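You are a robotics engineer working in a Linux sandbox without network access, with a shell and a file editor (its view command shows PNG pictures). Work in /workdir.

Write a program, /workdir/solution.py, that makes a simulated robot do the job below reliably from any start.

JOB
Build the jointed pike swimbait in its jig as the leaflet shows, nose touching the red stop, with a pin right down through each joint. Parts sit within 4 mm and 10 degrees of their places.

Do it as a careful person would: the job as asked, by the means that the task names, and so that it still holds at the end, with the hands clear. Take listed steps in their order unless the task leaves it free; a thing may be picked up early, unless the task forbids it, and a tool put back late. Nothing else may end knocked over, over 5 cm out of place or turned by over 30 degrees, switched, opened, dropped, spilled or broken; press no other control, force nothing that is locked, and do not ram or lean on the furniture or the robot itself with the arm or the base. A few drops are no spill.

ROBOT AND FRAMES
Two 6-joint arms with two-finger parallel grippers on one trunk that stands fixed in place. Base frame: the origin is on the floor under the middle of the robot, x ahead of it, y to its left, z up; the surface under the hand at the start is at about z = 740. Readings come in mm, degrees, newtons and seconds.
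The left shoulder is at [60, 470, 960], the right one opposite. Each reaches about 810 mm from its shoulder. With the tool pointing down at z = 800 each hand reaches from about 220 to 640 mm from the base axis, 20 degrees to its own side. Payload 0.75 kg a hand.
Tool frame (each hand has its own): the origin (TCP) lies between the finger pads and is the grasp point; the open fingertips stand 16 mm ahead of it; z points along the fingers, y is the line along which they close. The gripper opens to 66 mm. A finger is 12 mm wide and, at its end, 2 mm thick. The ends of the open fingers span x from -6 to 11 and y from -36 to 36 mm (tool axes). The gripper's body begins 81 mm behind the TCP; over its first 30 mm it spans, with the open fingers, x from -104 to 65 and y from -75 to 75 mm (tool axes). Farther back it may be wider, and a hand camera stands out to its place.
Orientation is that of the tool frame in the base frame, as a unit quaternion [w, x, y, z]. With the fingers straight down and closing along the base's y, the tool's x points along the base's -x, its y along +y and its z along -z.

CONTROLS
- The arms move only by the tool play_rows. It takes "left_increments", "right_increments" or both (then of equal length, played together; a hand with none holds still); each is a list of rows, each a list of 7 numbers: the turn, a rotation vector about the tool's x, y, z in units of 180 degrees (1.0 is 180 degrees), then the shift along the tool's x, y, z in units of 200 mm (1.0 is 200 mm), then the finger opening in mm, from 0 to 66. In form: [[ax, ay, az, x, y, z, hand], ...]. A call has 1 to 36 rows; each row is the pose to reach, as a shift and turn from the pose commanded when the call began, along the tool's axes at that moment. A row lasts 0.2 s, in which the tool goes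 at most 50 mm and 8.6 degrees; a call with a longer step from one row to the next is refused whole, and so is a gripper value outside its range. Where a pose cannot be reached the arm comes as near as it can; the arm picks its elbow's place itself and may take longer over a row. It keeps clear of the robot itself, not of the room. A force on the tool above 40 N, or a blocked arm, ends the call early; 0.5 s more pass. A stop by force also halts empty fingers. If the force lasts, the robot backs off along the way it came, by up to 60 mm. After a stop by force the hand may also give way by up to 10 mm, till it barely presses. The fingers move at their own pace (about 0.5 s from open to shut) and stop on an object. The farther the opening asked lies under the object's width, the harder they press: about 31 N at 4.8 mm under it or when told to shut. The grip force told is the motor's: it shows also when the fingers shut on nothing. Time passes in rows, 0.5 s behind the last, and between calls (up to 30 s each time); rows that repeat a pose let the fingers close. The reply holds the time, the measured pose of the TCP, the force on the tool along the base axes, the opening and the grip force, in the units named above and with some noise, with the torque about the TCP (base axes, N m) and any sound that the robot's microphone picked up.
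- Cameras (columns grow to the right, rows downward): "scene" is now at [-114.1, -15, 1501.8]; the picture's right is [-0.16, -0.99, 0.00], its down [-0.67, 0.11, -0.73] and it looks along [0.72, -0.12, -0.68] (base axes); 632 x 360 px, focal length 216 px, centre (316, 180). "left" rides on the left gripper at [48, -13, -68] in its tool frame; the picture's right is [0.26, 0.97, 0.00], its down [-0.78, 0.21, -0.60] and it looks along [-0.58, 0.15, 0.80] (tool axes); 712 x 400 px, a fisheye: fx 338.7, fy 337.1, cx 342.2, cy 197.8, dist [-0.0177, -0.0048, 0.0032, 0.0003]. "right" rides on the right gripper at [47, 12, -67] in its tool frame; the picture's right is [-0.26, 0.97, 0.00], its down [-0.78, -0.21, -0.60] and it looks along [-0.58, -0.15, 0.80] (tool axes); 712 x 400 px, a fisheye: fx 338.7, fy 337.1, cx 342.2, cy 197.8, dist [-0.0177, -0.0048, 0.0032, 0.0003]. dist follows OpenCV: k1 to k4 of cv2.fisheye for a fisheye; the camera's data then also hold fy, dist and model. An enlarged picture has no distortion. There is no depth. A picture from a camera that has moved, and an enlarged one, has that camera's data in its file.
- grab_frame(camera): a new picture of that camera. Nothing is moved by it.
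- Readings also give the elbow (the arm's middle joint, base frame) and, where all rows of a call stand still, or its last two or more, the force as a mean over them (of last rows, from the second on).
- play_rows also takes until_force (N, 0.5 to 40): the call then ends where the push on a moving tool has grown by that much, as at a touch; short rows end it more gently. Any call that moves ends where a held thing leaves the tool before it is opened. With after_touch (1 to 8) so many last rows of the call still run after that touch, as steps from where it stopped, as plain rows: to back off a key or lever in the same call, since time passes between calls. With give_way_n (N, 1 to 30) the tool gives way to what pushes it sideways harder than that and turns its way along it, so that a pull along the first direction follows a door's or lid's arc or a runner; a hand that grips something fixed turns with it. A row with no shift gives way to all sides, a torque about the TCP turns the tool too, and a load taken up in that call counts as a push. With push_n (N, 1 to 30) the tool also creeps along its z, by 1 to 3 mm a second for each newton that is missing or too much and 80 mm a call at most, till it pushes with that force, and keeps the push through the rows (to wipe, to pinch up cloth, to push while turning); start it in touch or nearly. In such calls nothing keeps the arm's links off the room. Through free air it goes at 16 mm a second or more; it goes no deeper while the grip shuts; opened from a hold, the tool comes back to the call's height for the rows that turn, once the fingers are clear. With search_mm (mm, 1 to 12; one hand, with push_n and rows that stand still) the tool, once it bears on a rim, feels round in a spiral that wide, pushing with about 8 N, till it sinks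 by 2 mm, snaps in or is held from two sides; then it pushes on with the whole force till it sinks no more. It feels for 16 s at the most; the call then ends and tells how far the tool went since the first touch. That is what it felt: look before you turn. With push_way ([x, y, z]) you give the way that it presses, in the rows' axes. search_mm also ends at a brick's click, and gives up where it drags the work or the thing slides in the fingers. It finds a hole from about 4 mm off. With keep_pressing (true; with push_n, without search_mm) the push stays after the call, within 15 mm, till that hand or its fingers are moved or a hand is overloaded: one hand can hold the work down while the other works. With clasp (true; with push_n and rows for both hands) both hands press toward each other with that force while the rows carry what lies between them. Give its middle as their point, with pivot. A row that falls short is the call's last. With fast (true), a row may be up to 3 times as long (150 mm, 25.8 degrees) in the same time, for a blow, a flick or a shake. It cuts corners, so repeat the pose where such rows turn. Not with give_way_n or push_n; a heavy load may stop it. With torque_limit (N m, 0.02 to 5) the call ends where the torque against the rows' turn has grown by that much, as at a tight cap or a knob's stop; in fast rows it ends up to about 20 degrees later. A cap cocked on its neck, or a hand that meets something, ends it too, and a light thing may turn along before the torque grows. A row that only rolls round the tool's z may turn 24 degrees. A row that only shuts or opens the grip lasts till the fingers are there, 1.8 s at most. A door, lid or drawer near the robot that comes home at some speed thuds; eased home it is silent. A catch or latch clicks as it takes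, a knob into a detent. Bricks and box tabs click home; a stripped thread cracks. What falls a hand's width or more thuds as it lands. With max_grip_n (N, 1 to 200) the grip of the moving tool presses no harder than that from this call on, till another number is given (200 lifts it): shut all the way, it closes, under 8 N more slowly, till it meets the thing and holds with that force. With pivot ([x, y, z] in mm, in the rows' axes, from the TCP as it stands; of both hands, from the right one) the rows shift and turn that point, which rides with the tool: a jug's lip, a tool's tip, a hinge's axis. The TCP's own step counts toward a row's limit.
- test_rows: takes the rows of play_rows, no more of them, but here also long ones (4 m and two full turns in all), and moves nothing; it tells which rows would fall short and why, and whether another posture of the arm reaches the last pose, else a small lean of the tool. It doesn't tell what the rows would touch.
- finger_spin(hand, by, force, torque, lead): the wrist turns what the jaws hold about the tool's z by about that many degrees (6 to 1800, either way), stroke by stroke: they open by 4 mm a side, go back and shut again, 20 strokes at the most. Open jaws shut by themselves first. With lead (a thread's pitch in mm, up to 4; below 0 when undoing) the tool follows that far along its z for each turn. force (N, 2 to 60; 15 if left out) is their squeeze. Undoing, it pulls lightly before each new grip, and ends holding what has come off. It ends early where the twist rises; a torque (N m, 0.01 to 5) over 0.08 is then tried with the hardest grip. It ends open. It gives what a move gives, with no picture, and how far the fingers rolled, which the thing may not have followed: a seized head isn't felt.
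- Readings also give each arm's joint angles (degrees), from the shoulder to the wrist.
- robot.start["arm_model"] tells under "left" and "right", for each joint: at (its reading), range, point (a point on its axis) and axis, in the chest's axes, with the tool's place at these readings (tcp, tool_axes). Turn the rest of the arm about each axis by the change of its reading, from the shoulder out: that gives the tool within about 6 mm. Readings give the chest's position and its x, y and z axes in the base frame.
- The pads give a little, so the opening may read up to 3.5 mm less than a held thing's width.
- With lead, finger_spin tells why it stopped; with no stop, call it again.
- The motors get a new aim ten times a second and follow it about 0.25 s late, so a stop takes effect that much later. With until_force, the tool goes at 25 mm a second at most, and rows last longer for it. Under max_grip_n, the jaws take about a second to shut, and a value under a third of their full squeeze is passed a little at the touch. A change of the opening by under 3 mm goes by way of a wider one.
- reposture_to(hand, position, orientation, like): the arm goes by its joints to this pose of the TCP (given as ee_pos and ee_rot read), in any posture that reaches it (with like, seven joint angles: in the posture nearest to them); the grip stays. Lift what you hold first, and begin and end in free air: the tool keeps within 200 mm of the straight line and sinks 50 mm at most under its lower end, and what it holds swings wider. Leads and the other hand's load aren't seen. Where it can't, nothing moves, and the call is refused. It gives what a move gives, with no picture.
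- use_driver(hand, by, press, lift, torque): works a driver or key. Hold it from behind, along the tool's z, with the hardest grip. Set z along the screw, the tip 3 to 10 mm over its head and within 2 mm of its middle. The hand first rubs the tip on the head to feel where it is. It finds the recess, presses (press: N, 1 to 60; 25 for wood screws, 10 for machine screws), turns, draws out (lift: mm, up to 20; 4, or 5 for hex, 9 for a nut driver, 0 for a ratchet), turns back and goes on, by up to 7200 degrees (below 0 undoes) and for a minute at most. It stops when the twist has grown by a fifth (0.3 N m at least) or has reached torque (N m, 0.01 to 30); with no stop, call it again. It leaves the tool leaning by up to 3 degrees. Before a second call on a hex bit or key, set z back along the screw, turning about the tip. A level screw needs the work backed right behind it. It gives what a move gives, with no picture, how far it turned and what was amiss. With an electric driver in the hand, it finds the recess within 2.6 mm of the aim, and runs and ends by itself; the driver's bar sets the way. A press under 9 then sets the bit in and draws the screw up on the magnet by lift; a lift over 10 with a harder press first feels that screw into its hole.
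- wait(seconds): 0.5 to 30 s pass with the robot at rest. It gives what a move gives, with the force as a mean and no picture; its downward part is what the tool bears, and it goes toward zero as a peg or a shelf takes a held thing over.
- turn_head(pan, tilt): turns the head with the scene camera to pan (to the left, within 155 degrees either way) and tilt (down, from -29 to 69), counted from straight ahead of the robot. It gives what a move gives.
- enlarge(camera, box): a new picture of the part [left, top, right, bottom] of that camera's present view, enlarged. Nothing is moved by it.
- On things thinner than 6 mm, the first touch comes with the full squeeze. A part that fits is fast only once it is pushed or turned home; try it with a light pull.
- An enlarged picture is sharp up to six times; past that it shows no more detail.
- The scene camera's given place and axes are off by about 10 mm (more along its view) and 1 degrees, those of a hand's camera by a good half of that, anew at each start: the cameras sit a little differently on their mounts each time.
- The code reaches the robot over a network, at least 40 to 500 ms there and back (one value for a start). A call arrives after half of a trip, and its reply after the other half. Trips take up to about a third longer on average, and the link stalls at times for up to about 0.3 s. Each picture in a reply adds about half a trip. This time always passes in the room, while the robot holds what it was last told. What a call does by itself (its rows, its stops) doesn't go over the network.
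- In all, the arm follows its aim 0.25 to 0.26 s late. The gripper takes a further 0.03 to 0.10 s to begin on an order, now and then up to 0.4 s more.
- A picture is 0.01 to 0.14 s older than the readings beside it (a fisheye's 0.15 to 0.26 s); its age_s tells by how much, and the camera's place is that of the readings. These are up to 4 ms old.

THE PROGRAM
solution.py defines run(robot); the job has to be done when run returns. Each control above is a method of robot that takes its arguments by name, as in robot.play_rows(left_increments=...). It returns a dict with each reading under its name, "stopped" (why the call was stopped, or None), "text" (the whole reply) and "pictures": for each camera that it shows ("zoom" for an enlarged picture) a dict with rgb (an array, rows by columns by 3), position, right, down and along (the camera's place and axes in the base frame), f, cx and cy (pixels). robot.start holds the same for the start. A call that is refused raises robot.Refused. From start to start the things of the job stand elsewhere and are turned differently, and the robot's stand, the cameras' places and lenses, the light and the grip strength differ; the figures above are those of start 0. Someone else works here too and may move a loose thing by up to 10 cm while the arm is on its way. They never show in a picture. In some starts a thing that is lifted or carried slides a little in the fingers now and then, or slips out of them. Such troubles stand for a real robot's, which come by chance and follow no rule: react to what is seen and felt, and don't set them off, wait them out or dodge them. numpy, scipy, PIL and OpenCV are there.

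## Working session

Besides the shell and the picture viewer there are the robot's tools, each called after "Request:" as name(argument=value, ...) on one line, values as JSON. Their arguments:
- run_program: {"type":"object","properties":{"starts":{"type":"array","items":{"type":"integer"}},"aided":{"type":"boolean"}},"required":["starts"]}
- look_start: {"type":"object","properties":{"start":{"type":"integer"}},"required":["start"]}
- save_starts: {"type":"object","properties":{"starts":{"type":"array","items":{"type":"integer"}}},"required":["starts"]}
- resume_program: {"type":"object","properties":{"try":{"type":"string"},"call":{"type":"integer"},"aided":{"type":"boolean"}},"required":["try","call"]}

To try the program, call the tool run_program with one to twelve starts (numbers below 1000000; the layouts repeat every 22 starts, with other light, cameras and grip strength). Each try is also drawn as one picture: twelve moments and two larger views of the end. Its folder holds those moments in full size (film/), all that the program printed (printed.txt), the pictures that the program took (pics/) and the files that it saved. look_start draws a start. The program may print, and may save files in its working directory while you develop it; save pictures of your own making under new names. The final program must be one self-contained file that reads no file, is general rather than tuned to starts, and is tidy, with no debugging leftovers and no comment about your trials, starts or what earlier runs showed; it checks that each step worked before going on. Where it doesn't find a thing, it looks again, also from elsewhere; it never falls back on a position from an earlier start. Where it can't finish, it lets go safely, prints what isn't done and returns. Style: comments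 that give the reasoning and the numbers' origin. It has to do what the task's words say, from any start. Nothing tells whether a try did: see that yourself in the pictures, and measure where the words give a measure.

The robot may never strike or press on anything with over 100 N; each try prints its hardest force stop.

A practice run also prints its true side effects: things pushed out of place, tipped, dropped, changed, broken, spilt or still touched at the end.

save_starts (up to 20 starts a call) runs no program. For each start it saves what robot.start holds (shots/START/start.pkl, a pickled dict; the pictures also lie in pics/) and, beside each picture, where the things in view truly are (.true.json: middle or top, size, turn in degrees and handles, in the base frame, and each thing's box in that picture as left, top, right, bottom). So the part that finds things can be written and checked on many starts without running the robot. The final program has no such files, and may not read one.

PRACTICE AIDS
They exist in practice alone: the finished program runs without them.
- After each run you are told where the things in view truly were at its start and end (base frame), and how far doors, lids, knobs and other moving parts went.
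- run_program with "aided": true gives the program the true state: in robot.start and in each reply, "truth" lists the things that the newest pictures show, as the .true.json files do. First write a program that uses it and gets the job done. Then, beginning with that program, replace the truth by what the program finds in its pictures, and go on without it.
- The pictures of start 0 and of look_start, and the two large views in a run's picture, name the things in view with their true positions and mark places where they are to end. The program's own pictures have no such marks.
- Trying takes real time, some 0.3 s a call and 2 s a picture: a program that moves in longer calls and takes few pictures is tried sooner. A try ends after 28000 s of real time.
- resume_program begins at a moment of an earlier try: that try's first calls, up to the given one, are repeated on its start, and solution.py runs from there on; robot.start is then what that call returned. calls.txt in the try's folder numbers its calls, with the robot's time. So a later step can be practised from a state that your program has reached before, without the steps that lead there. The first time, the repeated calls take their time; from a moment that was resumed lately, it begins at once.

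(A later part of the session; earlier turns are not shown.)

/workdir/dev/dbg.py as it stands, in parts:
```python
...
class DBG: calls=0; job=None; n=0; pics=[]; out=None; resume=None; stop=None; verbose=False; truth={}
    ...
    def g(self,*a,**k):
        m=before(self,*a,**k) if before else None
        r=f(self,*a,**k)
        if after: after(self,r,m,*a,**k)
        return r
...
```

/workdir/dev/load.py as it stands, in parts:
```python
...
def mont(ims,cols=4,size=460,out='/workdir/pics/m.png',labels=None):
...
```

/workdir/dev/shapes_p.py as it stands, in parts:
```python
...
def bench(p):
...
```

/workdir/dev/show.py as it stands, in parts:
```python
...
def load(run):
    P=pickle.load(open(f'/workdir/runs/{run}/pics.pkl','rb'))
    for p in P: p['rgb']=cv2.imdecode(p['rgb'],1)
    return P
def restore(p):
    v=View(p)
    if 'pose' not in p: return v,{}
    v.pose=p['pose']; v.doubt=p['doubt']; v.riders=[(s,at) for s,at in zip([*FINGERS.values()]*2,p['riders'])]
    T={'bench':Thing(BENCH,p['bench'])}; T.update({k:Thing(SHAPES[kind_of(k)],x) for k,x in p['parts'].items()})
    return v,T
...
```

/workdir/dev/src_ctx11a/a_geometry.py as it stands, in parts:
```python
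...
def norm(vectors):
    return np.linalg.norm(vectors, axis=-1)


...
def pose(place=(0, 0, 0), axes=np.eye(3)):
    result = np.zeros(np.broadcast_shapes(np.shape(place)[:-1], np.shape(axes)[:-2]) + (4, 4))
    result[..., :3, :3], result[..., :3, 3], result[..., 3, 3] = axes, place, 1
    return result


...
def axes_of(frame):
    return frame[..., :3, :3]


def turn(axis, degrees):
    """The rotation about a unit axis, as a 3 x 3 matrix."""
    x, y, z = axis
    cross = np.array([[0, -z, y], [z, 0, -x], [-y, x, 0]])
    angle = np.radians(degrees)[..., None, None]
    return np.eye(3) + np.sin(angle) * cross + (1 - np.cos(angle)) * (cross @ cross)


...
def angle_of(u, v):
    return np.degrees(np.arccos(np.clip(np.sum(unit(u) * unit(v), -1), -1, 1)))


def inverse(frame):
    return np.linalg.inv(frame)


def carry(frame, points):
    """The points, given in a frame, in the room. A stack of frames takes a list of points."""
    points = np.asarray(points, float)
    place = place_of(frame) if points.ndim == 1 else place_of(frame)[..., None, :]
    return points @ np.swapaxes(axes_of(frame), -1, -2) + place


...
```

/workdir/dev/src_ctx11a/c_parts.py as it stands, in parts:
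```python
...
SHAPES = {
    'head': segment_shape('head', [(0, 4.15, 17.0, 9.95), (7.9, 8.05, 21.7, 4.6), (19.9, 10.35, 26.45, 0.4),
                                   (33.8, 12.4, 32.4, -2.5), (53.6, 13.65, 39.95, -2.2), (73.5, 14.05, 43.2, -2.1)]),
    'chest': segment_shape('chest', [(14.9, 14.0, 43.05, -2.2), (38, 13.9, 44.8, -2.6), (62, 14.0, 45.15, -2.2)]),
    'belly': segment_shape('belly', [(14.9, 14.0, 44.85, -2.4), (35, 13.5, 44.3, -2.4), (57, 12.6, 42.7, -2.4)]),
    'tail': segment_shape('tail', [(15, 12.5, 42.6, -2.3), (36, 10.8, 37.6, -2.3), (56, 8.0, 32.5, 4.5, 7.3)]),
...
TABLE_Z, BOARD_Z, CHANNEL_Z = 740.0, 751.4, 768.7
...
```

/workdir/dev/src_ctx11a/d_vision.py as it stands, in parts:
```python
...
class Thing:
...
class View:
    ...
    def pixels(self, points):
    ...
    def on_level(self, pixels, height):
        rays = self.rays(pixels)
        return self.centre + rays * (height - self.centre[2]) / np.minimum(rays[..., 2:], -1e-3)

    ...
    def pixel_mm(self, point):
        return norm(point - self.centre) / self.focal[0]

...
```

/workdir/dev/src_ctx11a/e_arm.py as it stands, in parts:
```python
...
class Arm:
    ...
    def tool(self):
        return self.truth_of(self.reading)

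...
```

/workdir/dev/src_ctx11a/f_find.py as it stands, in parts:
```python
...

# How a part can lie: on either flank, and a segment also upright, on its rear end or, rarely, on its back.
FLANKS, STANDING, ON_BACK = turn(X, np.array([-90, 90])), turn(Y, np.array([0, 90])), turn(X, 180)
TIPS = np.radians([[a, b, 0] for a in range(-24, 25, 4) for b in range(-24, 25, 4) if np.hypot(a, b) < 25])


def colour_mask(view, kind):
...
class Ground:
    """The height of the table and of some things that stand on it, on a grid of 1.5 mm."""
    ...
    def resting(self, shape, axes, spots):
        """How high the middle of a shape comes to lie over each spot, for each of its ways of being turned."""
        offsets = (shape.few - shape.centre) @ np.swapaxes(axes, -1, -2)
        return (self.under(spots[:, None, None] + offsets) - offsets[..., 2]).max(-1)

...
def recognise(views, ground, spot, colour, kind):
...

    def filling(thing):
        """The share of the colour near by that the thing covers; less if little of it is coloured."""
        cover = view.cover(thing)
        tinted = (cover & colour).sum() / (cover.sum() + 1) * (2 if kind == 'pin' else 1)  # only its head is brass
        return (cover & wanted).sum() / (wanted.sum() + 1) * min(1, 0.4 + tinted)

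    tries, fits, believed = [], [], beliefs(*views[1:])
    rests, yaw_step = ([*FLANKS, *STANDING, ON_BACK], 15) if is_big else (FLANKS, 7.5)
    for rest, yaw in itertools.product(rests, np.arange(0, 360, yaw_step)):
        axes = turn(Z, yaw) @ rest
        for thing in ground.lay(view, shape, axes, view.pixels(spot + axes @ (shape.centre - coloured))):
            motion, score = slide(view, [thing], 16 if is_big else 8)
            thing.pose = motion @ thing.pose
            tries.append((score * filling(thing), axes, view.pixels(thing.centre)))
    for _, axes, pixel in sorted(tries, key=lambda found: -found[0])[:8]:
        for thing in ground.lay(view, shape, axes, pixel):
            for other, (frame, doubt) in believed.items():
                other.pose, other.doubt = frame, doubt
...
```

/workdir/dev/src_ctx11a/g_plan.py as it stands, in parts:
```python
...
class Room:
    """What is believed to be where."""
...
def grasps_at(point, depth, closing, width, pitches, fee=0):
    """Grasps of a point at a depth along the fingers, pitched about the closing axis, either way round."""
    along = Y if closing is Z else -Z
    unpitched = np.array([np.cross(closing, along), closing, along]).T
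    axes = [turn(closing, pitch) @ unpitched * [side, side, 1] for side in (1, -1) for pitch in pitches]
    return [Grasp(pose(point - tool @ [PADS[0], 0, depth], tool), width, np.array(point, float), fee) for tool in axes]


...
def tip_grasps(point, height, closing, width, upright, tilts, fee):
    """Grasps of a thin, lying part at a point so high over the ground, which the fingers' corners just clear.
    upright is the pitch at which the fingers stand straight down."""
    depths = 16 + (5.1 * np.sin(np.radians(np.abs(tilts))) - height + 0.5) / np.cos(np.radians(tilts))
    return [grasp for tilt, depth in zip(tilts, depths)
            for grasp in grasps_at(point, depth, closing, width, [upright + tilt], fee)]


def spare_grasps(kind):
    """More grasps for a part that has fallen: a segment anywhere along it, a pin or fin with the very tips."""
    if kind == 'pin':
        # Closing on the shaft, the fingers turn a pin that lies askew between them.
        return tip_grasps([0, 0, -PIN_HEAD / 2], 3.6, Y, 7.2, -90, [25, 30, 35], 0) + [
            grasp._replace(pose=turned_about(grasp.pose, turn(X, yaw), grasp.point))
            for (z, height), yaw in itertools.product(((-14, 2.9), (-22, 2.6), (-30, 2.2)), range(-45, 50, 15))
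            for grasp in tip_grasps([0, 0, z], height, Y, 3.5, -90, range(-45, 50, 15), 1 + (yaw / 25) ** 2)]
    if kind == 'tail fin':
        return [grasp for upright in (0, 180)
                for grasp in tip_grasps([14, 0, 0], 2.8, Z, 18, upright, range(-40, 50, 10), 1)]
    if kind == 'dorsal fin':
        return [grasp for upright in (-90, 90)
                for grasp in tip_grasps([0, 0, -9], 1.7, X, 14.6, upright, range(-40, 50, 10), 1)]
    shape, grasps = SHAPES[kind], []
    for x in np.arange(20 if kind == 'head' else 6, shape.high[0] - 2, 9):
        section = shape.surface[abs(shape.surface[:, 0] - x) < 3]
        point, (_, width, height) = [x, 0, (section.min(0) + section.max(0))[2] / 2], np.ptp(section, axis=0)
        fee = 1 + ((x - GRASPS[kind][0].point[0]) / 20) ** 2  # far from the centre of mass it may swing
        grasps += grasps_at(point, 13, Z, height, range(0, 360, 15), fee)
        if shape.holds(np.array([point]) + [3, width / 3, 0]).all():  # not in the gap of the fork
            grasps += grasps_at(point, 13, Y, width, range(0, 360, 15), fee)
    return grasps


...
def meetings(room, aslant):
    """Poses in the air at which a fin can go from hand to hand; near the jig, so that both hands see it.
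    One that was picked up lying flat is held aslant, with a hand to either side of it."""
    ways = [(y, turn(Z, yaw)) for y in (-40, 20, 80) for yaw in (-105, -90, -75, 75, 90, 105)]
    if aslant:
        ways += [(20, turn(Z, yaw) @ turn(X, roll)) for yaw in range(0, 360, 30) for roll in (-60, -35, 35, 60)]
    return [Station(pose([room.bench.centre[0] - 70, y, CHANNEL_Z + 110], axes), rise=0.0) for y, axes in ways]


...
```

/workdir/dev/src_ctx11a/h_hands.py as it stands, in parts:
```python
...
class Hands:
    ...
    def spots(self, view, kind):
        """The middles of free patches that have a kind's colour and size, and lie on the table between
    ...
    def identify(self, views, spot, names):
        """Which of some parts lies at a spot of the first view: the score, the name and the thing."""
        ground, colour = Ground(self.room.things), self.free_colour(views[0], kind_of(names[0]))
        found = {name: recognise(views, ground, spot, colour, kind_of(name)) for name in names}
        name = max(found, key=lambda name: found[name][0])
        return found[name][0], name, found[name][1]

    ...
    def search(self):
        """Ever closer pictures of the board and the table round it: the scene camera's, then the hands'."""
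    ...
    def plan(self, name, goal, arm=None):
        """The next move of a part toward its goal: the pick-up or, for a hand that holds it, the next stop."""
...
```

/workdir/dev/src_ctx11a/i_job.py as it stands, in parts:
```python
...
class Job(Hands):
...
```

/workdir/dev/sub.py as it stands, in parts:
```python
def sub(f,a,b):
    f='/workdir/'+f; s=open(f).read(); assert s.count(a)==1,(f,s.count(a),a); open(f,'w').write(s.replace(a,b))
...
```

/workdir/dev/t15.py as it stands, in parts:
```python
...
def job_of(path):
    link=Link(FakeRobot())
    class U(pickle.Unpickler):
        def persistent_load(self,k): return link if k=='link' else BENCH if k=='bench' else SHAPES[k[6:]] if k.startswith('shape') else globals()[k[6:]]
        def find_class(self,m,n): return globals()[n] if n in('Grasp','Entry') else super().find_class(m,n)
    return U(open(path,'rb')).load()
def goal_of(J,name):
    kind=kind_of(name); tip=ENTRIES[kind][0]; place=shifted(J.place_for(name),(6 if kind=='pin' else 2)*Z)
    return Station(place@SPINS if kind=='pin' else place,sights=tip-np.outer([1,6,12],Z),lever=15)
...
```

```bash
cd /workdir; cat dev/t14.py; sed -n 1,120p src/d_vision.py
```

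```text
"""re-runs Job.proud on the pictures of logged PROUD lines"""
exec(open('/workdir/dev/show.py').read().split("if __name__")[0])
import re,types
for run in sys.argv[1:]:
    P=load(run); out=[]
    for l in open(f'/workdir/runs/{run}/log.txt'):
        m=re.search(r'PROUD (pin \d|\w+ fin) (\S+) \[(\d+)\]',l)
        if not m: continue
        name=m.group(1); v,T=restore(P[int(m.group(3))])
        J=Job.__new__(Job); J.room=Room(T.pop('bench'),[]); J.room.parts=T
        r=J.proud(name,[v]); out.append('%s[%s] %s>%s(%.2f)'%(name[:1]+name[-1],m.group(3),m.group(2),r if r is None else round(r,1),match([v],[T[name]],J.room.things)))
    print(run,' '.join(out),flush=True)


# ---------------------------------------------------------------------------------------------
# Vision: things and cameras are moved till the shapes' outlines lie on the pictures' edges.
# ---------------------------------------------------------------------------------------------


def slack(place, angle, axes=np.eye(3), lever=np.zeros(3)):
    """The covariance of a pose that may be off by so many mm and degrees (one number or three each).
    lever leads from the point about which it turns to its pivot."""
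    both = block_diag(axes, axes)
    both[:3, 3:] = np.cross(axes.T, lever).T
    return both @ np.diag(np.r_[np.ones(3) * place, np.radians(np.ones(3) * angle)] ** 2) @ both.T


class Thing:
    def __init__(self, shape, frame, doubt=slack(0.1, 0.1)):
        self.shape, self.pose, self.doubt = shape, frame, doubt
        self.pivot = shape.centre

    @property
    def centre(self):
        return carry(self.pose, self.pivot)

    def hides(self, points, eye):
        back = inverse(self.pose)
        return self.shape.hides(carry(back, points), carry(back, eye))

    def distance(self, points):
        return self.shape.distance(carry(inverse(self.pose), points))


class View:
    """A picture with its lens. The pose's axes are the picture's right, down and along."""

    def __init__(self, picture):
        self.rgb = np.asarray(picture['rgb'], np.uint8)
        self.size = np.array(self.rgb.shape[1::-1])
        self.focal = np.array([picture['f'], picture.get('fy') or picture['f']], float)
        self.middle = np.array([picture['cx'], picture['cy']], float) - 0.5
        self.bend = picture['dist'] if picture.get('model') == 'fisheye' else None
        axes = np.array([picture['right'], picture['down'], picture['along']], float).T
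        self.pose = pose(picture['position'], Rotation.from_matrix(axes).as_matrix())
        self.pivot, self.doubt = np.zeros(3), slack(10, 1)
        self.riders = []  # (shape, pose in the camera's frame) of what is fixed to the camera
        # In logarithms a shadow changes the brightness alone, and a colour cast shifts all alike.
        red, green, blue = np.log(self.rgb.astype(np.float32) + 10).transpose(2, 0, 1)
        self.pyramid = [np.dstack([0.25 * (red + green + blue), green - red, (red + green) / 2 - blue])]
        self.fields = {}

    @property
    def centre(self):
        return place_of(self.pose)

    def pixels(self, points):
        local = (points - self.centre) @ axes_of(self.pose)
        if self.bend is None:
            return self.focal * local[..., :2] / np.maximum(local[..., 2:], 1e-3) + self.middle
        off_axis = norm(local[..., :2])[..., None] + 1e-9
        angle = np.arctan2(off_axis, local[..., 2:])
        angle = angle * (1 + sum(k * angle ** (2 * i + 2) for i, k in enumerate(self.bend)))
        return self.focal * angle * local[..., :2] / off_axis + self.middle

    def rays(self, pixels):
        flat = (np.asarray(pixels, float) - self.middle) / self.focal
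        if self.bend is None:
            local = unit(np.concatenate([flat, np.ones_like(flat[..., :1])], -1))
        else:
            angle = bent = norm(flat)[..., None]
            for _ in range(5):
                angle = bent / (1 + sum(k * angle ** (2 * i + 2) for i, k in enumerate(self.bend)))
            local = np.concatenate([unit(flat) * np.sin(angle), np.cos(angle)], -1)
        return local @ axes_of(self.pose).T

    def on_level(self, pixels, height):
        rays = self.rays(pixels)
        return self.centre + rays * (height - self.centre[2]) / np.minimum(rays[..., 2:], -1e-3)

    def shows(self, points, border=3):
        pixels = self.pixels(points)
        return np.all((pixels > border) & (pixels < self.size - 1 - border), -1)

    def pixel_mm(self, point):
        return norm(point - self.centre) / self.focal[0]

    def box_round(self, point, width):
        """The part of this picture that shows a field so many mm wide round a point."""
        half = min(width / 2 / self.pixel_mm(point), self.size[1] / 2 - 1)
        middle = np.clip(self.pixels(point), half, self.size - half)
        return [int(n) for n in (*(middle - half), *(middle + half))]

    def level(self, index):
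        while len(self.pyramid) <= index:
            self.pyramid.append(cv2.pyrDown(self.pyramid[-1]))
        return self.pyramid[index]

    def field(self, index):
        """The edges as two channels, cos and sin of twice their angle, so that either sign counts."""
        if index not in self.fields:
            dx, dy = (cv2.Sobel(self.level(index), cv2.CV_32F, *order, scale=0.25) for order in ((1, 0), (0, 1)))
            xx, yy, xy = (dx * dx).sum(2), (dy * dy).sum(2), (dx * dy).sum(2)
            sharp = np.dstack([xx - yy, 2 * xy]) / (xx + yy + 0.15 ** 2)[..., None]
            self.fields[index] = cv2.GaussianBlur(sharp, (0, 0), 0.8)
        return self.fields[index]

    def unhidden(self, points, others):
        seen = self.shows(points)
        for other in [*others, *(Thing(shape, self.pose @ at) for shape, at in self.riders)]:
            if seen.any():
                seen[seen] = ~other.hides(points[seen], self.centre)
        return seen

    def outline(self, thing, others=()):
        """The thing's outline as far as this picture shows it: points and the ways across them."""
        points, across = thing.shape.outline(carry(inverse(thing.pose), self.centre))
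        points, across = carry(thing.pose, points), across @ axes_of(thing.pose).T
        seen = self.unhidden(points, [other for other in dict.fromkeys(others) if other is not thing])
        return points[seen], across[seen]

    def cover(self, thing):
```

```bash
cd /workdir; cat dev/show.py; python3 - <<'E'
import re,glob
for s in (144,145,146,147,148,149,150,151):
    last=None; seen=set()
    for l in open(f'runs/037_start{s}/log.txt'):
        m=re.search(r'TRUE (tail fin|dorsal fi) (\[[^]]*\]) y(\S+) t(\d+)',l)
        if m: last=m.groups()
        m=re.search(r'identify \[(\d+), (\d+)\] (\[[^]]*\]).*?(\d\.\d\d) (\w+ fin) centre (\[[^]]*\])',l)
        if m and last not in seen and int(m.group(1))<int(m.group(2)):
            seen.add(last); print(s,m.groups(),last)
E
```

```text
"""python3 dev/show.py RUN cols size idx[r] ... (r = raw, no overlay)"""
exec(open('/workdir/dev/base.py').read())
def load(run):
    P=pickle.load(open(f'/workdir/runs/{run}/pics.pkl','rb'))
    for p in P: p['rgb']=cv2.imdecode(p['rgb'],1)
    return P
def restore(p):
    v=View(p)
    if 'pose' not in p: return v,{}
    v.pose=p['pose']; v.doubt=p['doubt']; v.riders=[(s,at) for s,at in zip([*FINGERS.values()]*2,p['riders'])]
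    T={'bench':Thing(BENCH,p['bench'])}; T.update({k:Thing(SHAPES[kind_of(k)],x) for k,x in p['parts'].items()})
    return v,T
if __name__=='__main__' and len(sys.argv)>4:
    P=load(sys.argv[1]); ims=[]
    for a in sys.argv[4:]:
        v,T=restore(P[int(a.rstrip('r'))])
        ims.append(v.rgb if a.endswith('r') or not T else overlay(v,[*T.values(),*(Thing(s,v.pose@at) for s,at in v.riders)]))
    mont(ims,int(sys.argv[2]),int(sys.argv[3]),labels=sys.argv[4:])
144 ('86', '88', '[205.4 -12.4  10.6]', '0.33', 'dorsal fin', '[207.3 -14.   23.5]') ('dorsal fi', '[198. -13.  25.]', '-6', '48')
144 ('145', '147', '[230.6  -7.5   8.1]', '0.22', 'dorsal fin', '[236.8  -5.8  37.4]') ('dorsal fi', '[179. -12.  12.]', '29', '83')
145 ('92', '94', '[199.7  29.7   3.2]', '0.28', 'dorsal fin', '[215.4  18.1  24.4]') ('dorsal fi', '[210.  22.  27.]', '-2', '0')
145 ('159', '161', '[211.6  26.2  27.6]', '0.27', 'dorsal fin', '[201.6  28.8   8.3]') ('dorsal fi', '[210.  22.  27.]', '-3', '0')
146 ('105', '107', '[226.1 -13.1  32.9]', '0.67', 'tail fin', '[234.  -10.1  20.3]') ('tail fin', '[233. -14.  20.]', '-7', '89')
146 ('119', '121', '[246.8 -14.4   7.9]', '0.65', 'tail fin', '[250.  -10.8   2.9]') ('tail fin', '[248. -14.   3.]', '-25', '90')
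146 ('134', '136', '[256.9 -14.    6.1]', '0.63', 'tail fin', '[252.6  -9.8   2.7]') ('tail fin', '[250. -14.   3.]', '-21', '89')
146 ('146', '148', '[258.2 -17.3   6.7]', '0.56', 'tail fin', '[254.4 -12.3   2. ]') ('tail fin', '[251. -16.   3.]', '-36', '89')
146 ('279', '281', '[223.   83.9 -15.5]', '0.75', 'dorsal fin', '[221.4  82.9 -15.7]') ('dorsal fi', '[222.  82. -16.]', '88', '90')
147 ('99', '101', '[324.8 -20.8 -13.2]', '0.17', 'tail fin', '[323.  -21.7  -7.7]') ('tail fin', '[331. -30.  -5.]', '162', '163')
148 ('80', '82', '[224.3  18.5  17.7]', '0.21', 'tail fin', '[208.4  26.9   1.1]') ('tail fin', '[202.  19.  28.]', '-2', '7')
149 ('81', '83', '[244.8  50.3 -10. ]', '0.61', 'tail fin', '[240.4  50.8  -7.3]') ('tail fin', '[241.  53.  -9.]', '-15', '121')
149 ('118', '120', '[321.6 -26.3 -15.6]', '0.26', 'dorsal fin', '[322.2 -28.9 -12.7]') ('dorsal fi', '[323. -31.  -6.]', '-4', '64')
149 ('174', '176', '[364.4 -19.9 -15.6]', '0.74', 'dorsal fin', '[362.9 -18.6 -15.5]') ('dorsal fi', '[361. -18. -16.]', '39', '90')
149 ('188', '190', '[349.   -7.  -15.5]', '0.24', 'dorsal fin', '[346.1  -8.5 -16. ]') ('dorsal fi', '[350.  -7. -11.]', '128', '129')
150 ('92', '94', '[257.8   8.2   1.7]', '0.27', 'dorsal fin', '[272.    6.6  15.3]') ('dorsal fi', '[211. -20.  27.]', '1', '0')
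151 ('83', '85', '[282.    7.8 -12.7]', '0.61', 'tail fin', '[290.3   4.7  -3.2]') ('tail fin', '[289.   1.  -4.]', '178', '89')
```

```bash
cd /workdir; cat > dev/t16.py <<'E'
"""recognition of fallen fins in the logged picture pairs of 037"""
exec(open('/workdir/dev/show.py').read().split("if __name__")[0])
CASES=[(144,86,88,[205.4,-12.4,10.6],'dorsal fin','[198 -13 25] y-6 t48'),(145,92,94,[199.7,29.7,3.2],'dorsal fin','[210 22 27] y-2 t0'),(145,159,161,[211.6,26.2,27.6],'dorsal fin','[210 22 27] y-3 t0'),
(146,105,107,[226.1,-13.1,32.9],'tail fin','[233 -14 20] y-7 t89'),(146,279,281,[223,83.9,-15.5],'dorsal fin','[222 82 -16] y88 t90'),(147,99,101,[324.8,-20.8,-13.2],'tail fin','[331 -30 -5] y162 t163'),
(148,80,82,[224.3,18.5,17.7],'tail fin','[202 19 28] y-2 t7'),(149,81,83,[244.8,50.3,-10],'tail fin','[241 53 -9] y-15 t121'),(149,118,120,[321.6,-26.3,-15.6],'dorsal fin','[323 -31 -6] y-4 t64'),
(149,188,190,[349,-7,-15.5],'dorsal fin','[350 -7 -11] y128 t129'),(150,97,99,[211.9,-17.3,25.6],'dorsal fin','[211 -20 27] y1 t0'),(151,83,85,[282,7.8,-12.7],'tail fin','[289 1 -4] y178 t89')]
if len(sys.argv)>1 and sys.argv[1]=='pics':
    ims=[]
    for s,a,b,spot,name,true in CASES:
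        P=load(f'037_start{s}'); ims+=[P[a]['rgb'],P[b]['rgb']]
    mont(ims,6,260,labels=[f'{c[0]} {c[k]}' for c in CASES for k in (1,2)]); sys.exit()
for s,a,b,spot,name,true in CASES[int(sys.argv[1])::2]:
    P=load(f'037_start{s}'); (v,T),(w,_)=restore(P[a]),restore(P[b]); T.pop(name,None)
    J=Job.__new__(Job); J.room=Room(T.pop('bench'),[]); J.room.parts=T; B=J.room.bench.pose; spot=carry(B,np.array(spot,float)); t0=time.time(); found=[]
    for view,other in ((v,w),(w,v)):
        for seen in J.spots(view,name):
            if norm(view.pixels(seen)-view.pixels(spot))*view.pixel_mm(spot)<35:
                found.append(J.identify([view,other],view.on_level(view.pixels(seen),spot[2]),[name]))
    for sc,_,t in found:
        print(s,name,true,'-> %.2f'%sc,carry(inverse(B),t.centre).round(),'y%.0f t%.0f'%(np.degrees(np.arctan2(*(inverse(B)@t.pose)[1::-1,0])),angle_of(t.pose[:3,2],Z)),'%.0fs'%(time.time()-t0),flush=True)
E
python3 dev/t16.py pics
```

```text
(no output)
```

View /workdir/pics/m.png

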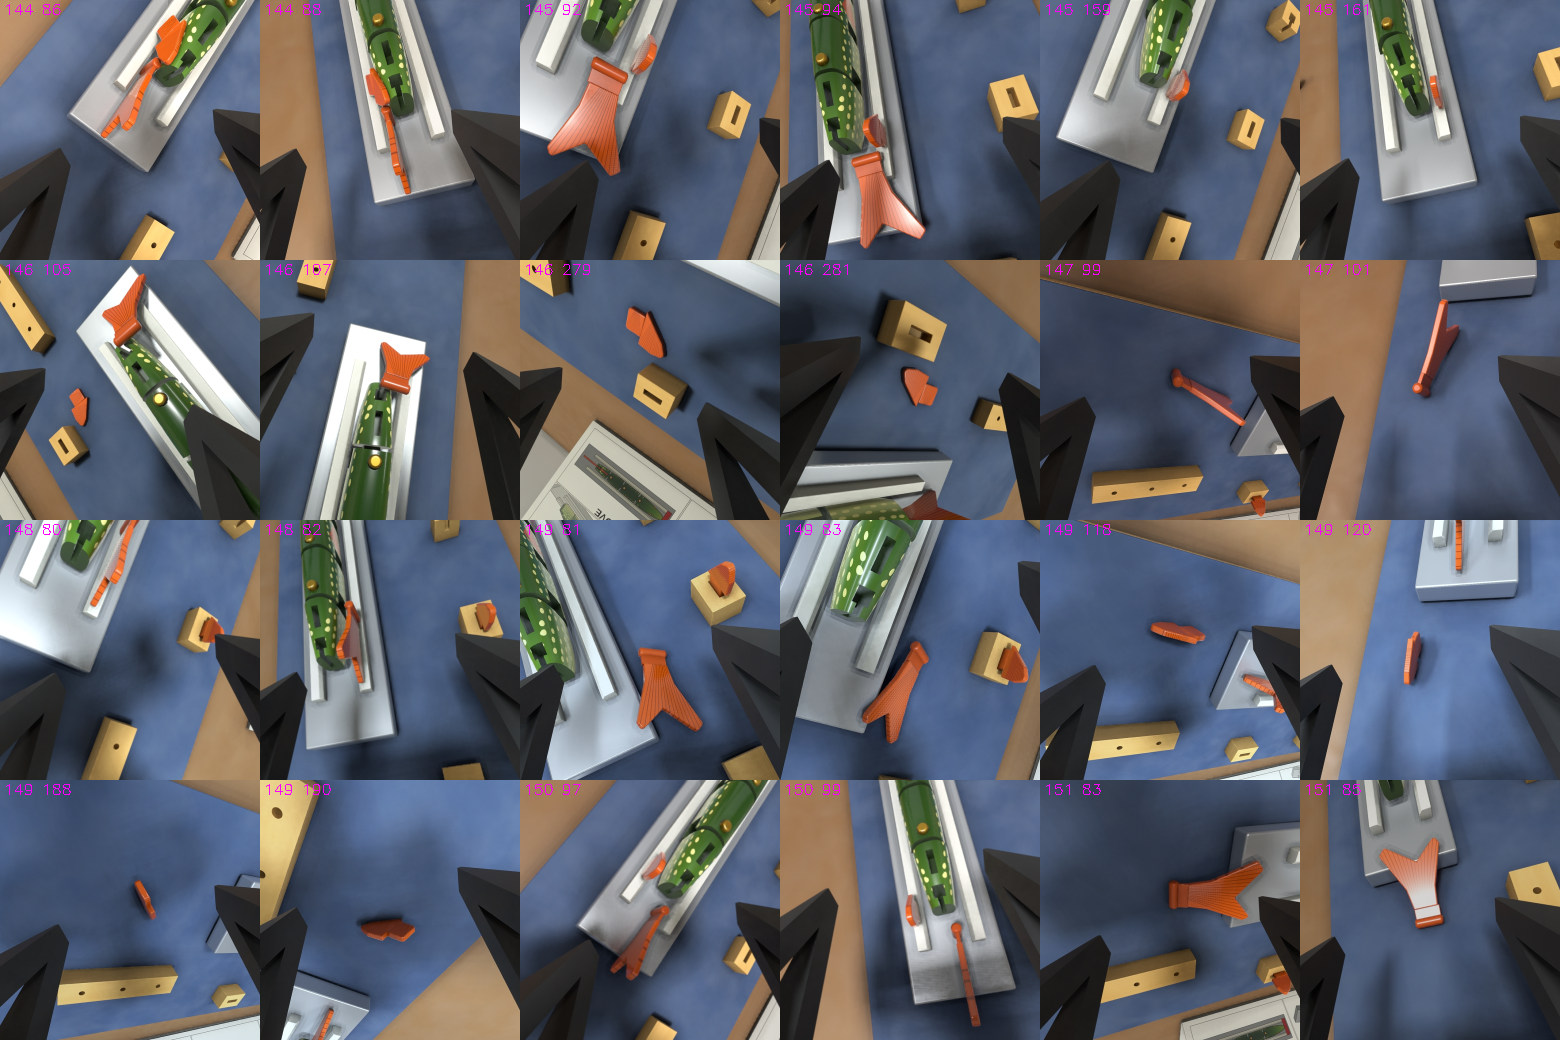

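```bash
cd /workdir; cp -r src dev/src_ctx12_before; python3 - <<'E'
exec(open('dev/sub.py').read())
sub('src/f_find.py','''# How a part can lie: on either flank, and a segment also upright, on its rear end or, rarely, on its back.
FLANKS, STANDING, ON_BACK = turn(X, np.array([-90, 90])), turn(Y, np.array([0, 90])), turn(X, 180)
''','''# How a part can lie: on either flank, and a segment also upright, on its rear end or, rarely, on its back.
# A fin is thick enough to stay standing on any of its edges.
FLANKS, STANDING, ON_BACK = turn(X, np.array([-90, 90])), turn(Y, np.array([0, 90])), turn(X, 180)
ON_EDGE = turn(Y, np.arange(0, 360, 45))
''')
sub('src/f_find.py','''    rests, yaw_step = ([*FLANKS, *STANDING, ON_BACK], 15) if is_big else (FLANKS, 7.5)
    for rest, yaw in itertools.product(rests, np.arange(0, 360, yaw_step)):
''','''    rests = [*FLANKS, *([*STANDING, ON_BACK] if is_big else [] if kind == 'pin' else ON_EDGE)]
    for rest, yaw in itertools.product(rests, np.arange(0, 360, 15 if is_big else 7.5)):
''')
E
(python3 dev/t16.py 0 > /tmp/a0.txt 2>&1 &  python3 dev/t16.py 1 > /tmp/a1.txt 2>&1; wait); cat /tmp/a0.txt /tmp/a1.txt | sort
```

```text
144 dorsal fin [198 -13 25] y-6 t48 -> 0.45 [214. -13.  17.] y-178 t116 14s
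144 dorsal fin [198 -13 25] y-6 t48 -> 0.49 [223. -11.  15.] y-1 t38 14s
145 dorsal fin [210 22 27] y-2 t0 -> 0.37 [211.  20.  26.] y9 t2 13s
145 dorsal fin [210 22 27] y-2 t0 -> 0.54 [213.  24.  25.] y-179 t52 13s
145 dorsal fin [210 22 27] y-3 t0 -> 0.53 [210.  21.  29.] y1 t0 14s
145 dorsal fin [210 22 27] y-3 t0 -> 0.63 [210.  21.  29.] y1 t1 14s
146 dorsal fin [222 82 -16] y88 t90 -> 0.75 [221.  83. -16.] y86 t90 12s
146 dorsal fin [222 82 -16] y88 t90 -> 0.75 [221.  83. -16.] y86 t90 12s
146 tail fin [233 -14 20] y-7 t89 -> 0.46 [231. -10.  19.] y-13 t98 22s
146 tail fin [233 -14 20] y-7 t89 -> 0.67 [234. -10.  20.] y-13 t84 22s
147 tail fin [331 -30 -5] y162 t163 -> 0.48 [333. -31.  -1.] y161 t13 17s
147 tail fin [331 -30 -5] y162 t163 -> 0.59 [333. -31.  -1.] y161 t13 17s
148 tail fin [202 19 28] y-2 t7 -> 0.33 [207.  19.  23.] y-178 t38 27s
148 tail fin [202 19 28] y-2 t7 -> 0.34 [208.  19.  20.] y-175 t53 27s
148 tail fin [202 19 28] y-2 t7 -> 0.42 [206.  20.  26.] y-1 t166 27s
149 dorsal fin [323 -31 -6] y-4 t64 -> 0.58 [324. -32.  -6.] y-3 t63 12s
149 dorsal fin [323 -31 -6] y-4 t64 -> 0.74 [324. -32.  -6.] y-3 t64 12s
149 dorsal fin [350 -7 -11] y128 t129 -> 0.68 [352.  -7.  -9.] y129 t130 12s
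149 dorsal fin [350 -7 -11] y128 t129 -> 0.69 [352.  -7.  -9.] y129 t130 12s
149 tail fin [241 53 -9] y-15 t121 -> 0.61 [240.  51.  -7.] y-11 t58 18s
149 tail fin [241 53 -9] y-15 t121 -> 0.61 [240.  51.  -7.] y-11 t58 18s
150 dorsal fin [211 -20 27] y1 t0 -> 0.56 [211. -20.  26.] y-0 t1 12s
150 dorsal fin [211 -20 27] y1 t0 -> 0.57 [211. -20.  26.] y-0 t1 12s
151 tail fin [289 1 -4] y178 t89 -> 0.25 [297.  -1.  19.] y89 t96 32s
151 tail fin [289 1 -4] y178 t89 -> 0.28 [281.  10.  14.] y-47 t54 32s
151 tail fin [289 1 -4] y178 t89 -> 0.46 [290.   5.  -3.] y-178 t84 32s
151 tail fin [289 1 -4] y178 t89 -> 0.61 [290.   5.  -3.] y-178 t84 32s
```

```bash
cd /workdir; grep -n "FOUND dorsal" runs/037_start149/log.txt runs/037_start146/log.txt; awk '/FOUND dorsal/{f=1} f{print; n++} n>60{exit}' runs/037_start149/log.txt | grep -v "align" | cut -c1-190
```

```text
runs/037_start149/log.txt:588: 605  990.3 FOUND dorsal fin [322.6 -25.6 -19.2]
runs/037_start149/log.txt:648: 646 1045.9 FOUND dorsal fin [362.9 -18.6 -15.5]
runs/037_start149/log.txt:712: 721 1184.3 FOUND dorsal fin [345.7  -9.5 -16.7]
runs/037_start149/log.txt:761: 786 1325.7 FOUND dorsal fin [345.7  -9.7 -18.8]
runs/037_start149/log.txt:787: 811 1374.3 FOUND dorsal fin [347.6  -9.2 -15.8]
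runs/037_start149/log.txt:813: 837 1424.2 FOUND dorsal fin [347.4  -9.4 -16.2]
runs/037_start149/log.txt:834: 853 1449.2 FOUND dorsal fin [346.4  -9.8 -17.3]
runs/037_start149/log.txt:861: 874 1484.2 FOUND dorsal fin [346.4  -9.8 -17.2]
runs/037_start149/log.txt:887: 893 1517.4 FOUND dorsal fin [347.6  -9.3 -16.3]
runs/037_start149/log.txt:913: 918 1565.7 FOUND dorsal fin [346.4  -9.8 -17.4]
runs/037_start149/log.txt:939: 937 1599.6 FOUND dorsal fin [346.7  -9.7 -16.9]
runs/037_start149/log.txt:1042:1086 1906.0 FOUND dorsal fin [347.5  -9.6 -16.4]
runs/037_start149/log.txt:1075:1114 1957.4 FOUND dorsal fin [347.6  -9.3 -15.5]
runs/037_start149/log.txt:1101:1139 2006.8 FOUND dorsal fin [347.5  -9.5 -16. ]
runs/037_start149/log.txt:1150:1205 2149.2 FOUND dorsal fin [346.3  -9.1 -17. ]
runs/037_start149/log.txt:1183:1235 2208.0 FOUND dorsal fin [346.4  -9.8 -17.2]
runs/037_start149/log.txt:1209:1260 2256.9 FOUND dorsal fin [347.7  -9.4 -15.6]
runs/037_start149/log.txt:1235:1285 2305.7 FOUND dorsal fin [346.6  -9.5 -17.2]
runs/037_start149/log.txt:1268:1313 2356.8 FOUND dorsal fin [347.6  -9.4 -16.1]
runs/037_start146/log.txt:1087:1057 1947.1 FOUND dorsal fin [221.4  82.9 -15.7]
 605  990.3 FOUND dorsal fin [322.6 -25.6 -19.2]
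 605  990.3 TRUE dorsal fi [323. -31.  -6.] y-4 t64;
 605  990.3 take dorsal fin right at [ 0.  0. -9.] tilt 3 camera up
 607 1002.3 travel r [311.4 -16.1  50.1] r[157.2 -82.8   2.4] miss [-1.9 -1.8  2.4] q [40. 46. 66. -0. 70.  0.] F[-4.2 -3.1  1. ] w65.6 g0
 608 1002.3 track dorsal fin pics [163] 0.49 [317.1 -24.9 -19.3] r[81.9 36.8 35.8] moved [ 0.2  2.3 -0.1 -0.2 -0.2  0.3]
 609 1004.0    glide r miss [ 1.3  0.4 -0.8] F[1.1 0.6 1.9] w30.8 g0 
 609 1004.0 settle r None 1 miss [ 1.3  0.4 -0.8] F[1.1 0.6 1.9] w30.8 g0
 610 1004.0 track dorsal fin pics [164] 0.45 [316.6 -24.4 -19.3] r[81.9 36.9 35.7] moved [0.5 0.5 0.  0.1 0.1 0. ]
 611 1005.5    glide r miss [-1.6 -0.2  0.5] F[-3.9 -3.   2. ] w30.8 g0 
 611 1005.5 settle r None 1 miss [-1.6 -0.2  0.5] F[-3.9 -3.   2. ] w30.8 g0
 613 1007.5 sink r False 2 miss [-2.2  0.8  6.3] F[-3.2 -2.5  9.9] w30.8 g0
 616 1009.8 settle r None 3 miss [ 0.5 -0.9 -1.7] F[ 4.5  4.3 -2.2] w30.7 g0
 617 1010.8 sink r False 1 miss [ 0.7 -0.7  6.2] F[-0.2  1.2  5.2] w30.5 g0
 617 1010.8 settle r None 0 miss [ 0.7 -0.7 -1.8] F[-0.2  1.2  5.2] w30.5 g0
 618 1011.8 sink r False 1 miss [ 0.7 -0.5  6.1] F[-6.8 -4.4 10.6] w30.5 g0
 618 1011.8 TROUBLE the right hand doesn't get at the dorsal fin
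 619 1013.8    glide r miss [ 0.6  3.  -6. ] F[ 1.1  0.4 -3. ] w30.7 g0 
 619 1013.8 === CHECKPOINT dorsal fin real 1593 cpu 189
 619 1013.8 TRUTH head [38. -2. 21.] y0 t0; chest seg [93. -2. 22.] y0 t0; belly seg [140.  -1.  22.] y0 t0; tail segm [185.  -1.  21.] y-2 t0; tail fin [232.  -3.  20.] y-1 t175; hinge pin 
 619 1013.8 take dorsal fin right at [ 0.  0. -9.] tilt 3 camera up
 620 1016.7 travel r [308.1 -15.8  50. ] r[165.1 -65.4   2. ] miss [-1.2 -0.4  0.3] q [ 40.  46.  65.  -1.  70. -12.] F[ 3.9  3.4 -2.4] w65.7 g0
 621 1016.7 track dorsal fin pics [165] 0.51 [315.8 -24.6 -19.3] r[81.8 37.  35.8] moved [-0.3  0.8  0.1  0.   0.   0.1]
 622 1018.4    glide r miss [0.7 0.5 0.3] F[1.  0.7 2.1] w30.8 g0 
 622 1018.4 settle r None 1 miss [0.7 0.5 0.3] F[1.  0.7 2.1] w30.8 g0
 623 1018.4 track dorsal fin pics [166] 0.49 [315.9 -24.4 -19.3] r[82.  36.9 35.6] moved [ 0.2 -0.1 -0.   0.1 -0.  -0.2]
 624 1019.9    glide r miss [-0.  -0.7  0.1] F[0.6 0.4 1.2] w30.8 g0 
 624 1019.9 settle r None 1 miss [-0.  -0.7  0.1] F[0.6 0.4 1.2] w30.8 g0
 625 1020.9 sink r False 1 miss [-0.2 -0.9  5.9] F[-1.6 -2.1  5.4] w30.7 g0
 625 1020.9 settle r None 0 miss [-0.2 -0.9 -2.1] F[-1.6 -2.1  5.4] w30.7 g0
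 626 1021.9 sink r False 1 miss [-0.2 -0.7  5.8] F[-3.7 -4.6  9.9] w30.5 g0
 626 1021.9 settle r None 0 miss [-0.2 -0.7 -2.2] F[-3.7 -4.6  9.9] w30.5 g0
 627 1022.8 sink r False 1 miss [-0.3 -0.1  5.7] F[-4.5 -4.1 14.6] w30.6 g0
 628 1023.8 sink r False 1 miss [-0.6  0.3 10.7] F[-4.  -3.1 16.8] w30.6 g0
 629 1025.0 fingers r F[ 0.5 -4.8 14.7] w0.2 g18
 631 1026.9 fingers r F[-0.5 -0.4 -0.8] w30.7 g0
 632 1028.5    glide r miss [ 0.7  0.7 -1.3] F[ 0.4 -0.4 -2.6] w30.7 g0 
 632 1028.5 TROUBLE the fingers shut to 0.2 mm instead of on the dorsal fin
 632 1028.5 === CHECKPOINT dorsal fin real 1617 cpu 191
 632 1028.5 TRUTH head [38. -3. 21.] y0 t0; chest seg [93. -3. 22.] y0 t0; belly seg [140.  -2.  22.] y0 t0; tail segm [185.  -2.  21.] y-2 t0; tail fin [232.  -3.  20.] y-1 t175; dorsal fi 
 632 1028.5 take dorsal fin right at [ 0.  0. -9.] tilt 3 camera up
 633 1031.3 travel r [307.5 -15.9  50.1] r[165.  -65.6   1.8] miss [-0.8 -2.5  1.2] q [ 40.  45.  67.  -0.  69. -12.] F[-3.6 -2.9  1.5] w65.9 g0
 634 1031.3 track dorsal fin pics [167] 0.01 [316.  -24.5 -19.3] r[82.  36.9 35.5] moved [-0.  -0.1  0.  -0.  -0.  -0. ]
 634 1031.3 NOT TAKEN
 637 1035.2 review [169] 0.73 [37.6 -2.  21.7] [92.8 -2.  22.9] [140.5  -1.4  23. ] [185.4  -2.4  21.8] nose 0.7
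 637 1035.2 FIND dorsal fin
 637 1035.2 TRUE dorsal fi [361. -18. -16.] y39 t90;
 639 1035.2 track ? pics [171] 0.20 [197.8 112.8   5.8] r[ 9.9  4.5 -1.7] moved [-2.7 -0.5 -1.3  4.4 -9.9 -1.7]
 640 1035.2 identify [172] [364.  -19.4 -14.3] r[ 0.65 dorsal fin centre [362.7 -19.1 -15.5] yaw 40 tilt 90
 646 1045.9 identify [174, 176] [364.4 -19.9 -15.6] r[ 0.74 dorsal fin centre [362.9 -18.6 -15.5] yaw 39 tilt 94
 646 1045.9 identify [176, 174] [364.3 -18.8 -15.6] r[ 0.74 dorsal fin centre [362.9 -18.6 -15.5] yaw 39 tilt 94
 646 1045.9 FOUND dorsal fin [362.9 -18.6 -15.5]
```

```bash
cd /workdir; awk '/FOUND dorsal/{f=1} f{print; n++} n>40{exit}' runs/037_start146/log.txt | grep -v "align" | cut -c1-190; (python3 dev/t15.py "dorsal fin" 1 10 > /tmp/a0.txt 2>&1 & python3 dev/t15.py "dorsal fin" 2 10 > /tmp/a1.txt 2>&1; wait); cat /tmp/a0.txt /tmp/a1.txt
```

```text
1057 1947.1 FOUND dorsal fin [221.4  82.9 -15.7]
1057 1947.1 TRUE dorsal fi [222.  82. -16.] y88 t90;
1059 1959.2 take dorsal fin right at [ 0.  0. -9.] tilt 41 camera up
1060 1963.8 travel r [246.6  77.4  51.9] r[ -22.3 -137.8   -6.3] miss [-0.3  0.8  3.1] q [ 36.  58.  50.  35.  44. 125.] F[-7.  -4.3  1.6] w65.5 g0
1061 1963.8 track dorsal fin pics [282] 0.71 [223.9  81.1 -16.2] r[-72.3 -68.4  66.4] moved [ 0.1  0.2 -0.5 -1.8  0.6  0.6]
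1062 1965.8    glide r miss [ 0.1 -0.3 -1. ] F[-7.1 -4.7  1.4] w31.0 g0 
1062 1965.8 settle r None 1 miss [ 0.1 -0.3 -1. ] F[-7.1 -4.7  1.4] w31.0 g0
1063 1965.8 track dorsal fin pics [283] 0.72 [223.5  81.  -16.4] r[-73.9 -69.7  65.4] moved [-0.1  0.4 -0.4 -2.   0.1 -0.1]
1064 1967.7    glide r miss [0.6 1.3 0.4] F[-7.8 -5.5  1.8] w31.0 g0 
1064 1967.7 settle r None 1 miss [0.6 1.3 0.4] F[-7.8 -5.5  1.8] w31.0 g0
1068 1972.3 sink r True 4 miss [-1.7  1.   0.6] F[-1.  -0.7  2.8] w31.0 g0
1070 1974.5 sink r False 2 miss [-2.8  2.   5.2] F[4.  2.7 5.2] w30.6 g0
1071 1975.8 fingers r F[2.5 1.5 3. ] w13.5 g33
1072 1977.8    glide r miss [ 2.5 -2.3 -8.9] F[ 6.3  5.2 -2.3] w13.5 g33  held [227.4  83.7  34.5] r[-80.9 -59.4  54.8]
1073 1981.5 travel r [230.7 -25.4 110.7] r[  -0.3 -107.6   -0.1] miss [ 0.7  0.5 -0.5] q [35. 45. 84. 97. 52. 56.] F[ 2.   2.7 -1.5] w13.5 g33
1074 1981.5 take dorsal fin left at [ 4.  0. 10.] tilt 63 camera down
1075 1986.0 travel l [146.3 -48.2 144.2] r[-94.2  73.1 -29.7] miss [ 0.1  0.7 -0.6] q [ -37.   21.  115. -129.   27.   66.] F[-2.7  3.2  2.3] w66.0 g0
1077 1986.0 grip dorsal fin pics [285, 286] 0.73 moved (tool axes) [ 3.3 -0.5 -1.4  2.4  5.7  1.8]
1078 1989.5    glide l miss [-2.3 -2.6 -2.3] F[-3.4  3.4  0.2] w19.2 g0 
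1079 1990.5 settle l None 2 miss [-0.7 -0.6 -0.5] F[-3.3  3.1  1.2] w19.2 g0
1081 1990.5 grip dorsal fin pics [287, 288] 0.67 moved (tool axes) [-0.6  0.1  0.9  0.4  3.8  6.8]
1082 1993.8    glide l miss [0.9 0.6 0.3] F[-4.   2.8  1. ] w19.2 g0 
1082 1993.8 settle l None 1 miss [0.9 0.6 0.3] F[-4.   2.8  1. ] w19.2 g0
1083 1994.8    glide l miss [ 1.1 -1.1 -0.4] F[-4.7  3.6  0.8] w19.2 g0 
1087 1998.5 settle l None 5 miss [ 0.2  0.6 -0.1] F[-2.   1.4  0.5] w19.2 g0
1088 1999.8 fingers l F[-4.   3.2  0.1] w2.8 g33
1090 2002.1 fingers r F[ 2.7  1.9 -1.9] w30.6 g0
1091 2003.8    glide r miss [0.4 0.4 2.8] F[ 4.8  2.8 -2.9] w30.6 g0 
1092 2008.0 travel l [187.2   4.8 118.2] r[ -4.1 155.4   0.4] miss [ 0.4 -1.1 -0.2] q [-38.  45.  56. -24.  64.  58.] F[-5.9  4.5  0.3] w2.8 g33
1094 2011.5 land l False 1 miss [ 1.3 -0.3  9.1] F[-1.2  0.5  1.1] w2.8 g33
[227.  99.] z 753 yaw 52 pick [ inf 35.6] OK right 1s
[154. 103.] z 753 yaw 186 pick [20. inf] OK left 1s
[251.  61.] z 753 yaw 221 pick [ inf 32.2] -- 1s
[ 313. -101.] z 742 yaw 190 pick [11.3  6.9] OK right 1s
[227.  56.] z 753 yaw 53 pick [inf inf] -- 1s
[292.  40.] z 753 yaw 283 pick [ inf 15.3] OK right 1s
[ 178. -108.] z 742 yaw 232 pick [6.8 8.3] OK left 1s
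[271.  74.] z 753 yaw 101 pick [inf 8.6] OK right 1s
[254.  67.] z 753 yaw 347 pick [inf 7.5] OK right 1s
[ 244. -105.] z 742 yaw 242 pick [7.5 6.9] OK right 1s
[246.  50.] z 753 yaw 68 pick [ inf 19.9] OK right 1s
[132. -50.] z 753 yaw 237 pick [ 7.  32.9] OK left 1s
[227.  86.] z 753 yaw 279 pick [inf 8.7] -- 1s
[314.  -6.] z 753 yaw 250 pick [inf 6.8] OK right 1s
[263.  77.] z 753 yaw 232 pick [ inf 18.3] OK right 1s
[212.  86.] z 753 yaw 221 pick [inf inf] -- 1s
[294.  -0.] z 753 yaw 249 pick [ inf 13.5] OK right 1s
[230. -62.] z 753 yaw 36 pick [8.2 7.7] OK right 1s
[295. -25.] z 753 yaw 351 pick [inf 6.7] OK right 1s
[244.  58.] z 753 yaw 147 pick [ inf 16.9] OK right 1s
```

```bash
cd /workdir; python3 - <<'E'
exec(open('dev/sub.py').read())
sub('src/g_plan.py','''        return [grasp for upright in (-90, 90)
                for grasp in tip_grasps([0, 0, -9], 1.7, X, 14.6, upright, range(-40, 50, 10), 1)]
''','''        return grasps_at([0, 0, -9], 12, Y, 3.2, range(90, 280, 15), 1) + [
            grasp for upright in (-90, 90)
            for grasp in tip_grasps([0, 0, -9], 1.7, X, 14.6, upright, range(-40, 50, 10), 1)]
''')
sub('src/g_plan.py','''    """More grasps for a part that has fallen: a segment anywhere along it, a pin or fin with the very tips."""
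''','''    """More grasps for a part that has fallen: a segment anywhere along it, a pin or fin with the very tips,
    and a dorsal fin that stands on its blade by its tab."""
''')
sub('src/g_plan.py','''    One that was picked up lying flat is held aslant, with a hand to either side of it."""
''','''    One that was picked up as it had fallen is held aslant, with a hand to either side of it."""
''')
sub('src/g_plan.py','''        ways += [(20, turn(Z, yaw) @ turn(X, roll)) for yaw in range(0, 360, 30) for roll in (-60, -35, 35, 60)]
''','''        slants = [*turn(X, np.array([-60, -35, 35, 60])), *turn(Y, np.array([-70, 70]))]
        ways += [(20, turn(Z, yaw) @ slant) for yaw in range(0, 360, 30) for slant in slants]
''')
E
cat > dev/t17.py <<'E'
"""planner on fins standing on an edge"""
exec(open('/workdir/dev/t15.py').read().split("if __name__")[0])
name=sys.argv[1]; rng=np.random.default_rng(int(sys.argv[2]))
J=job_of('/workdir/runs/036_start142/state_%d.pkl'%(477 if name=='dorsal fin' else 361)); room=J.room; shape=SHAPES[name]
G=Ground([t for k,t in room.parts.items() if k!=name]+[room.bench])
cases=[([210,22],0,0),([211,-20],0,0),([323,-31],-4,70),([350,-7],128,-129.5),([260,-55],20,-129.5),([200,60],70,-129.5),([200,60],0,-78),([290,0],0,-129.5),([150,-100],200,-129.5),([240,60],0,0)] if name=='dorsal fin' else [([202,19],0,-13),([202,-19],0,-13),([331,-30],162,-13),([240,60],40,-13),([200,-60],90,-13),([300,10],0,90),([200,-100],250,-13)]
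for b,yaw,pitch in cases:
    spot=carry(room.bench.pose,np.array([*b,0.]))*[1,1,0]; ax=axes_of(room.bench.pose)@turn(Z,yaw)@turn(Y,pitch)
    h=G.resting(shape,ax[None],spot[None])[0,0]; room.parts[name]=part=Thing(shape,pose(spot+h*Z-ax@shape.centre,ax)); t0=time.time()
    try: arm,g,tool=J.plan(name,goal_of(J,name)); r='OK %s fee %s tilt %.0f'%(arm.side,g.fee,angle_of(tool[:3,2],-Z))
    except Trouble as e: r='--'
    print(name,b,yaw,pitch,'z %.0f'%(h-CHANNEL_Z),r,'%.0fs'%(time.time()-t0),flush=True)
E
(python3 dev/t17.py "dorsal fin" 1 > /tmp/a0.txt 2>&1 & python3 dev/t17.py "tail fin" 2 > /tmp/a1.txt 2>&1; wait); cat /tmp/a0.txt /tmp/a1.txt
```

```text
dorsal fin [210, 22] 0 0 z 27 OK right fee 0 tilt 47 1s
dorsal fin [211, -20] 0 0 z 27 OK right fee 0 tilt 40 0s
dorsal fin [323, -31] -4 70 z -6 OK right fee 1 tilt 20 2s
dorsal fin [350, -7] 128 -129.5 z -9 OK right fee 1 tilt 10 1s
dorsal fin [260, -55] 20 -129.5 z -9 OK left fee 1 tilt 40 1s
dorsal fin [200, 60] 70 -129.5 z -9 OK right fee 1 tilt 29 1s
dorsal fin [200, 60] 0 -78 z -5 OK right fee 1 tilt 27 2s
dorsal fin [290, 0] 0 -129.5 z 5 OK right fee 1 tilt 66 1s
dorsal fin [150, -100] 200 -129.5 z -21 OK left fee 1 tilt 6 1s
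dorsal fin [240, 60] 0 0 z 0 OK right fee 0 tilt 40 0s
tail fin [202, 19] 0 -13 z 25 OK right fee 0 tilt 27 4s
tail fin [202, -19] 0 -13 z 25 OK right fee 0 tilt 22 4s
tail fin [331, -30] 162 -13 z -1 OK right fee 0 tilt 12 3s
tail fin [240, 60] 40 -13 z -1 OK right fee 0 tilt 20 3s
tail fin [200, -60] 90 -13 z 15 OK right fee 0 tilt 2 3s
tail fin [300, 10] 0 90 z 12 OK right fee 0 tilt 55 10s
tail fin [200, -100] 250 -13 z -1 OK right fee 0 tilt 17 3s
```

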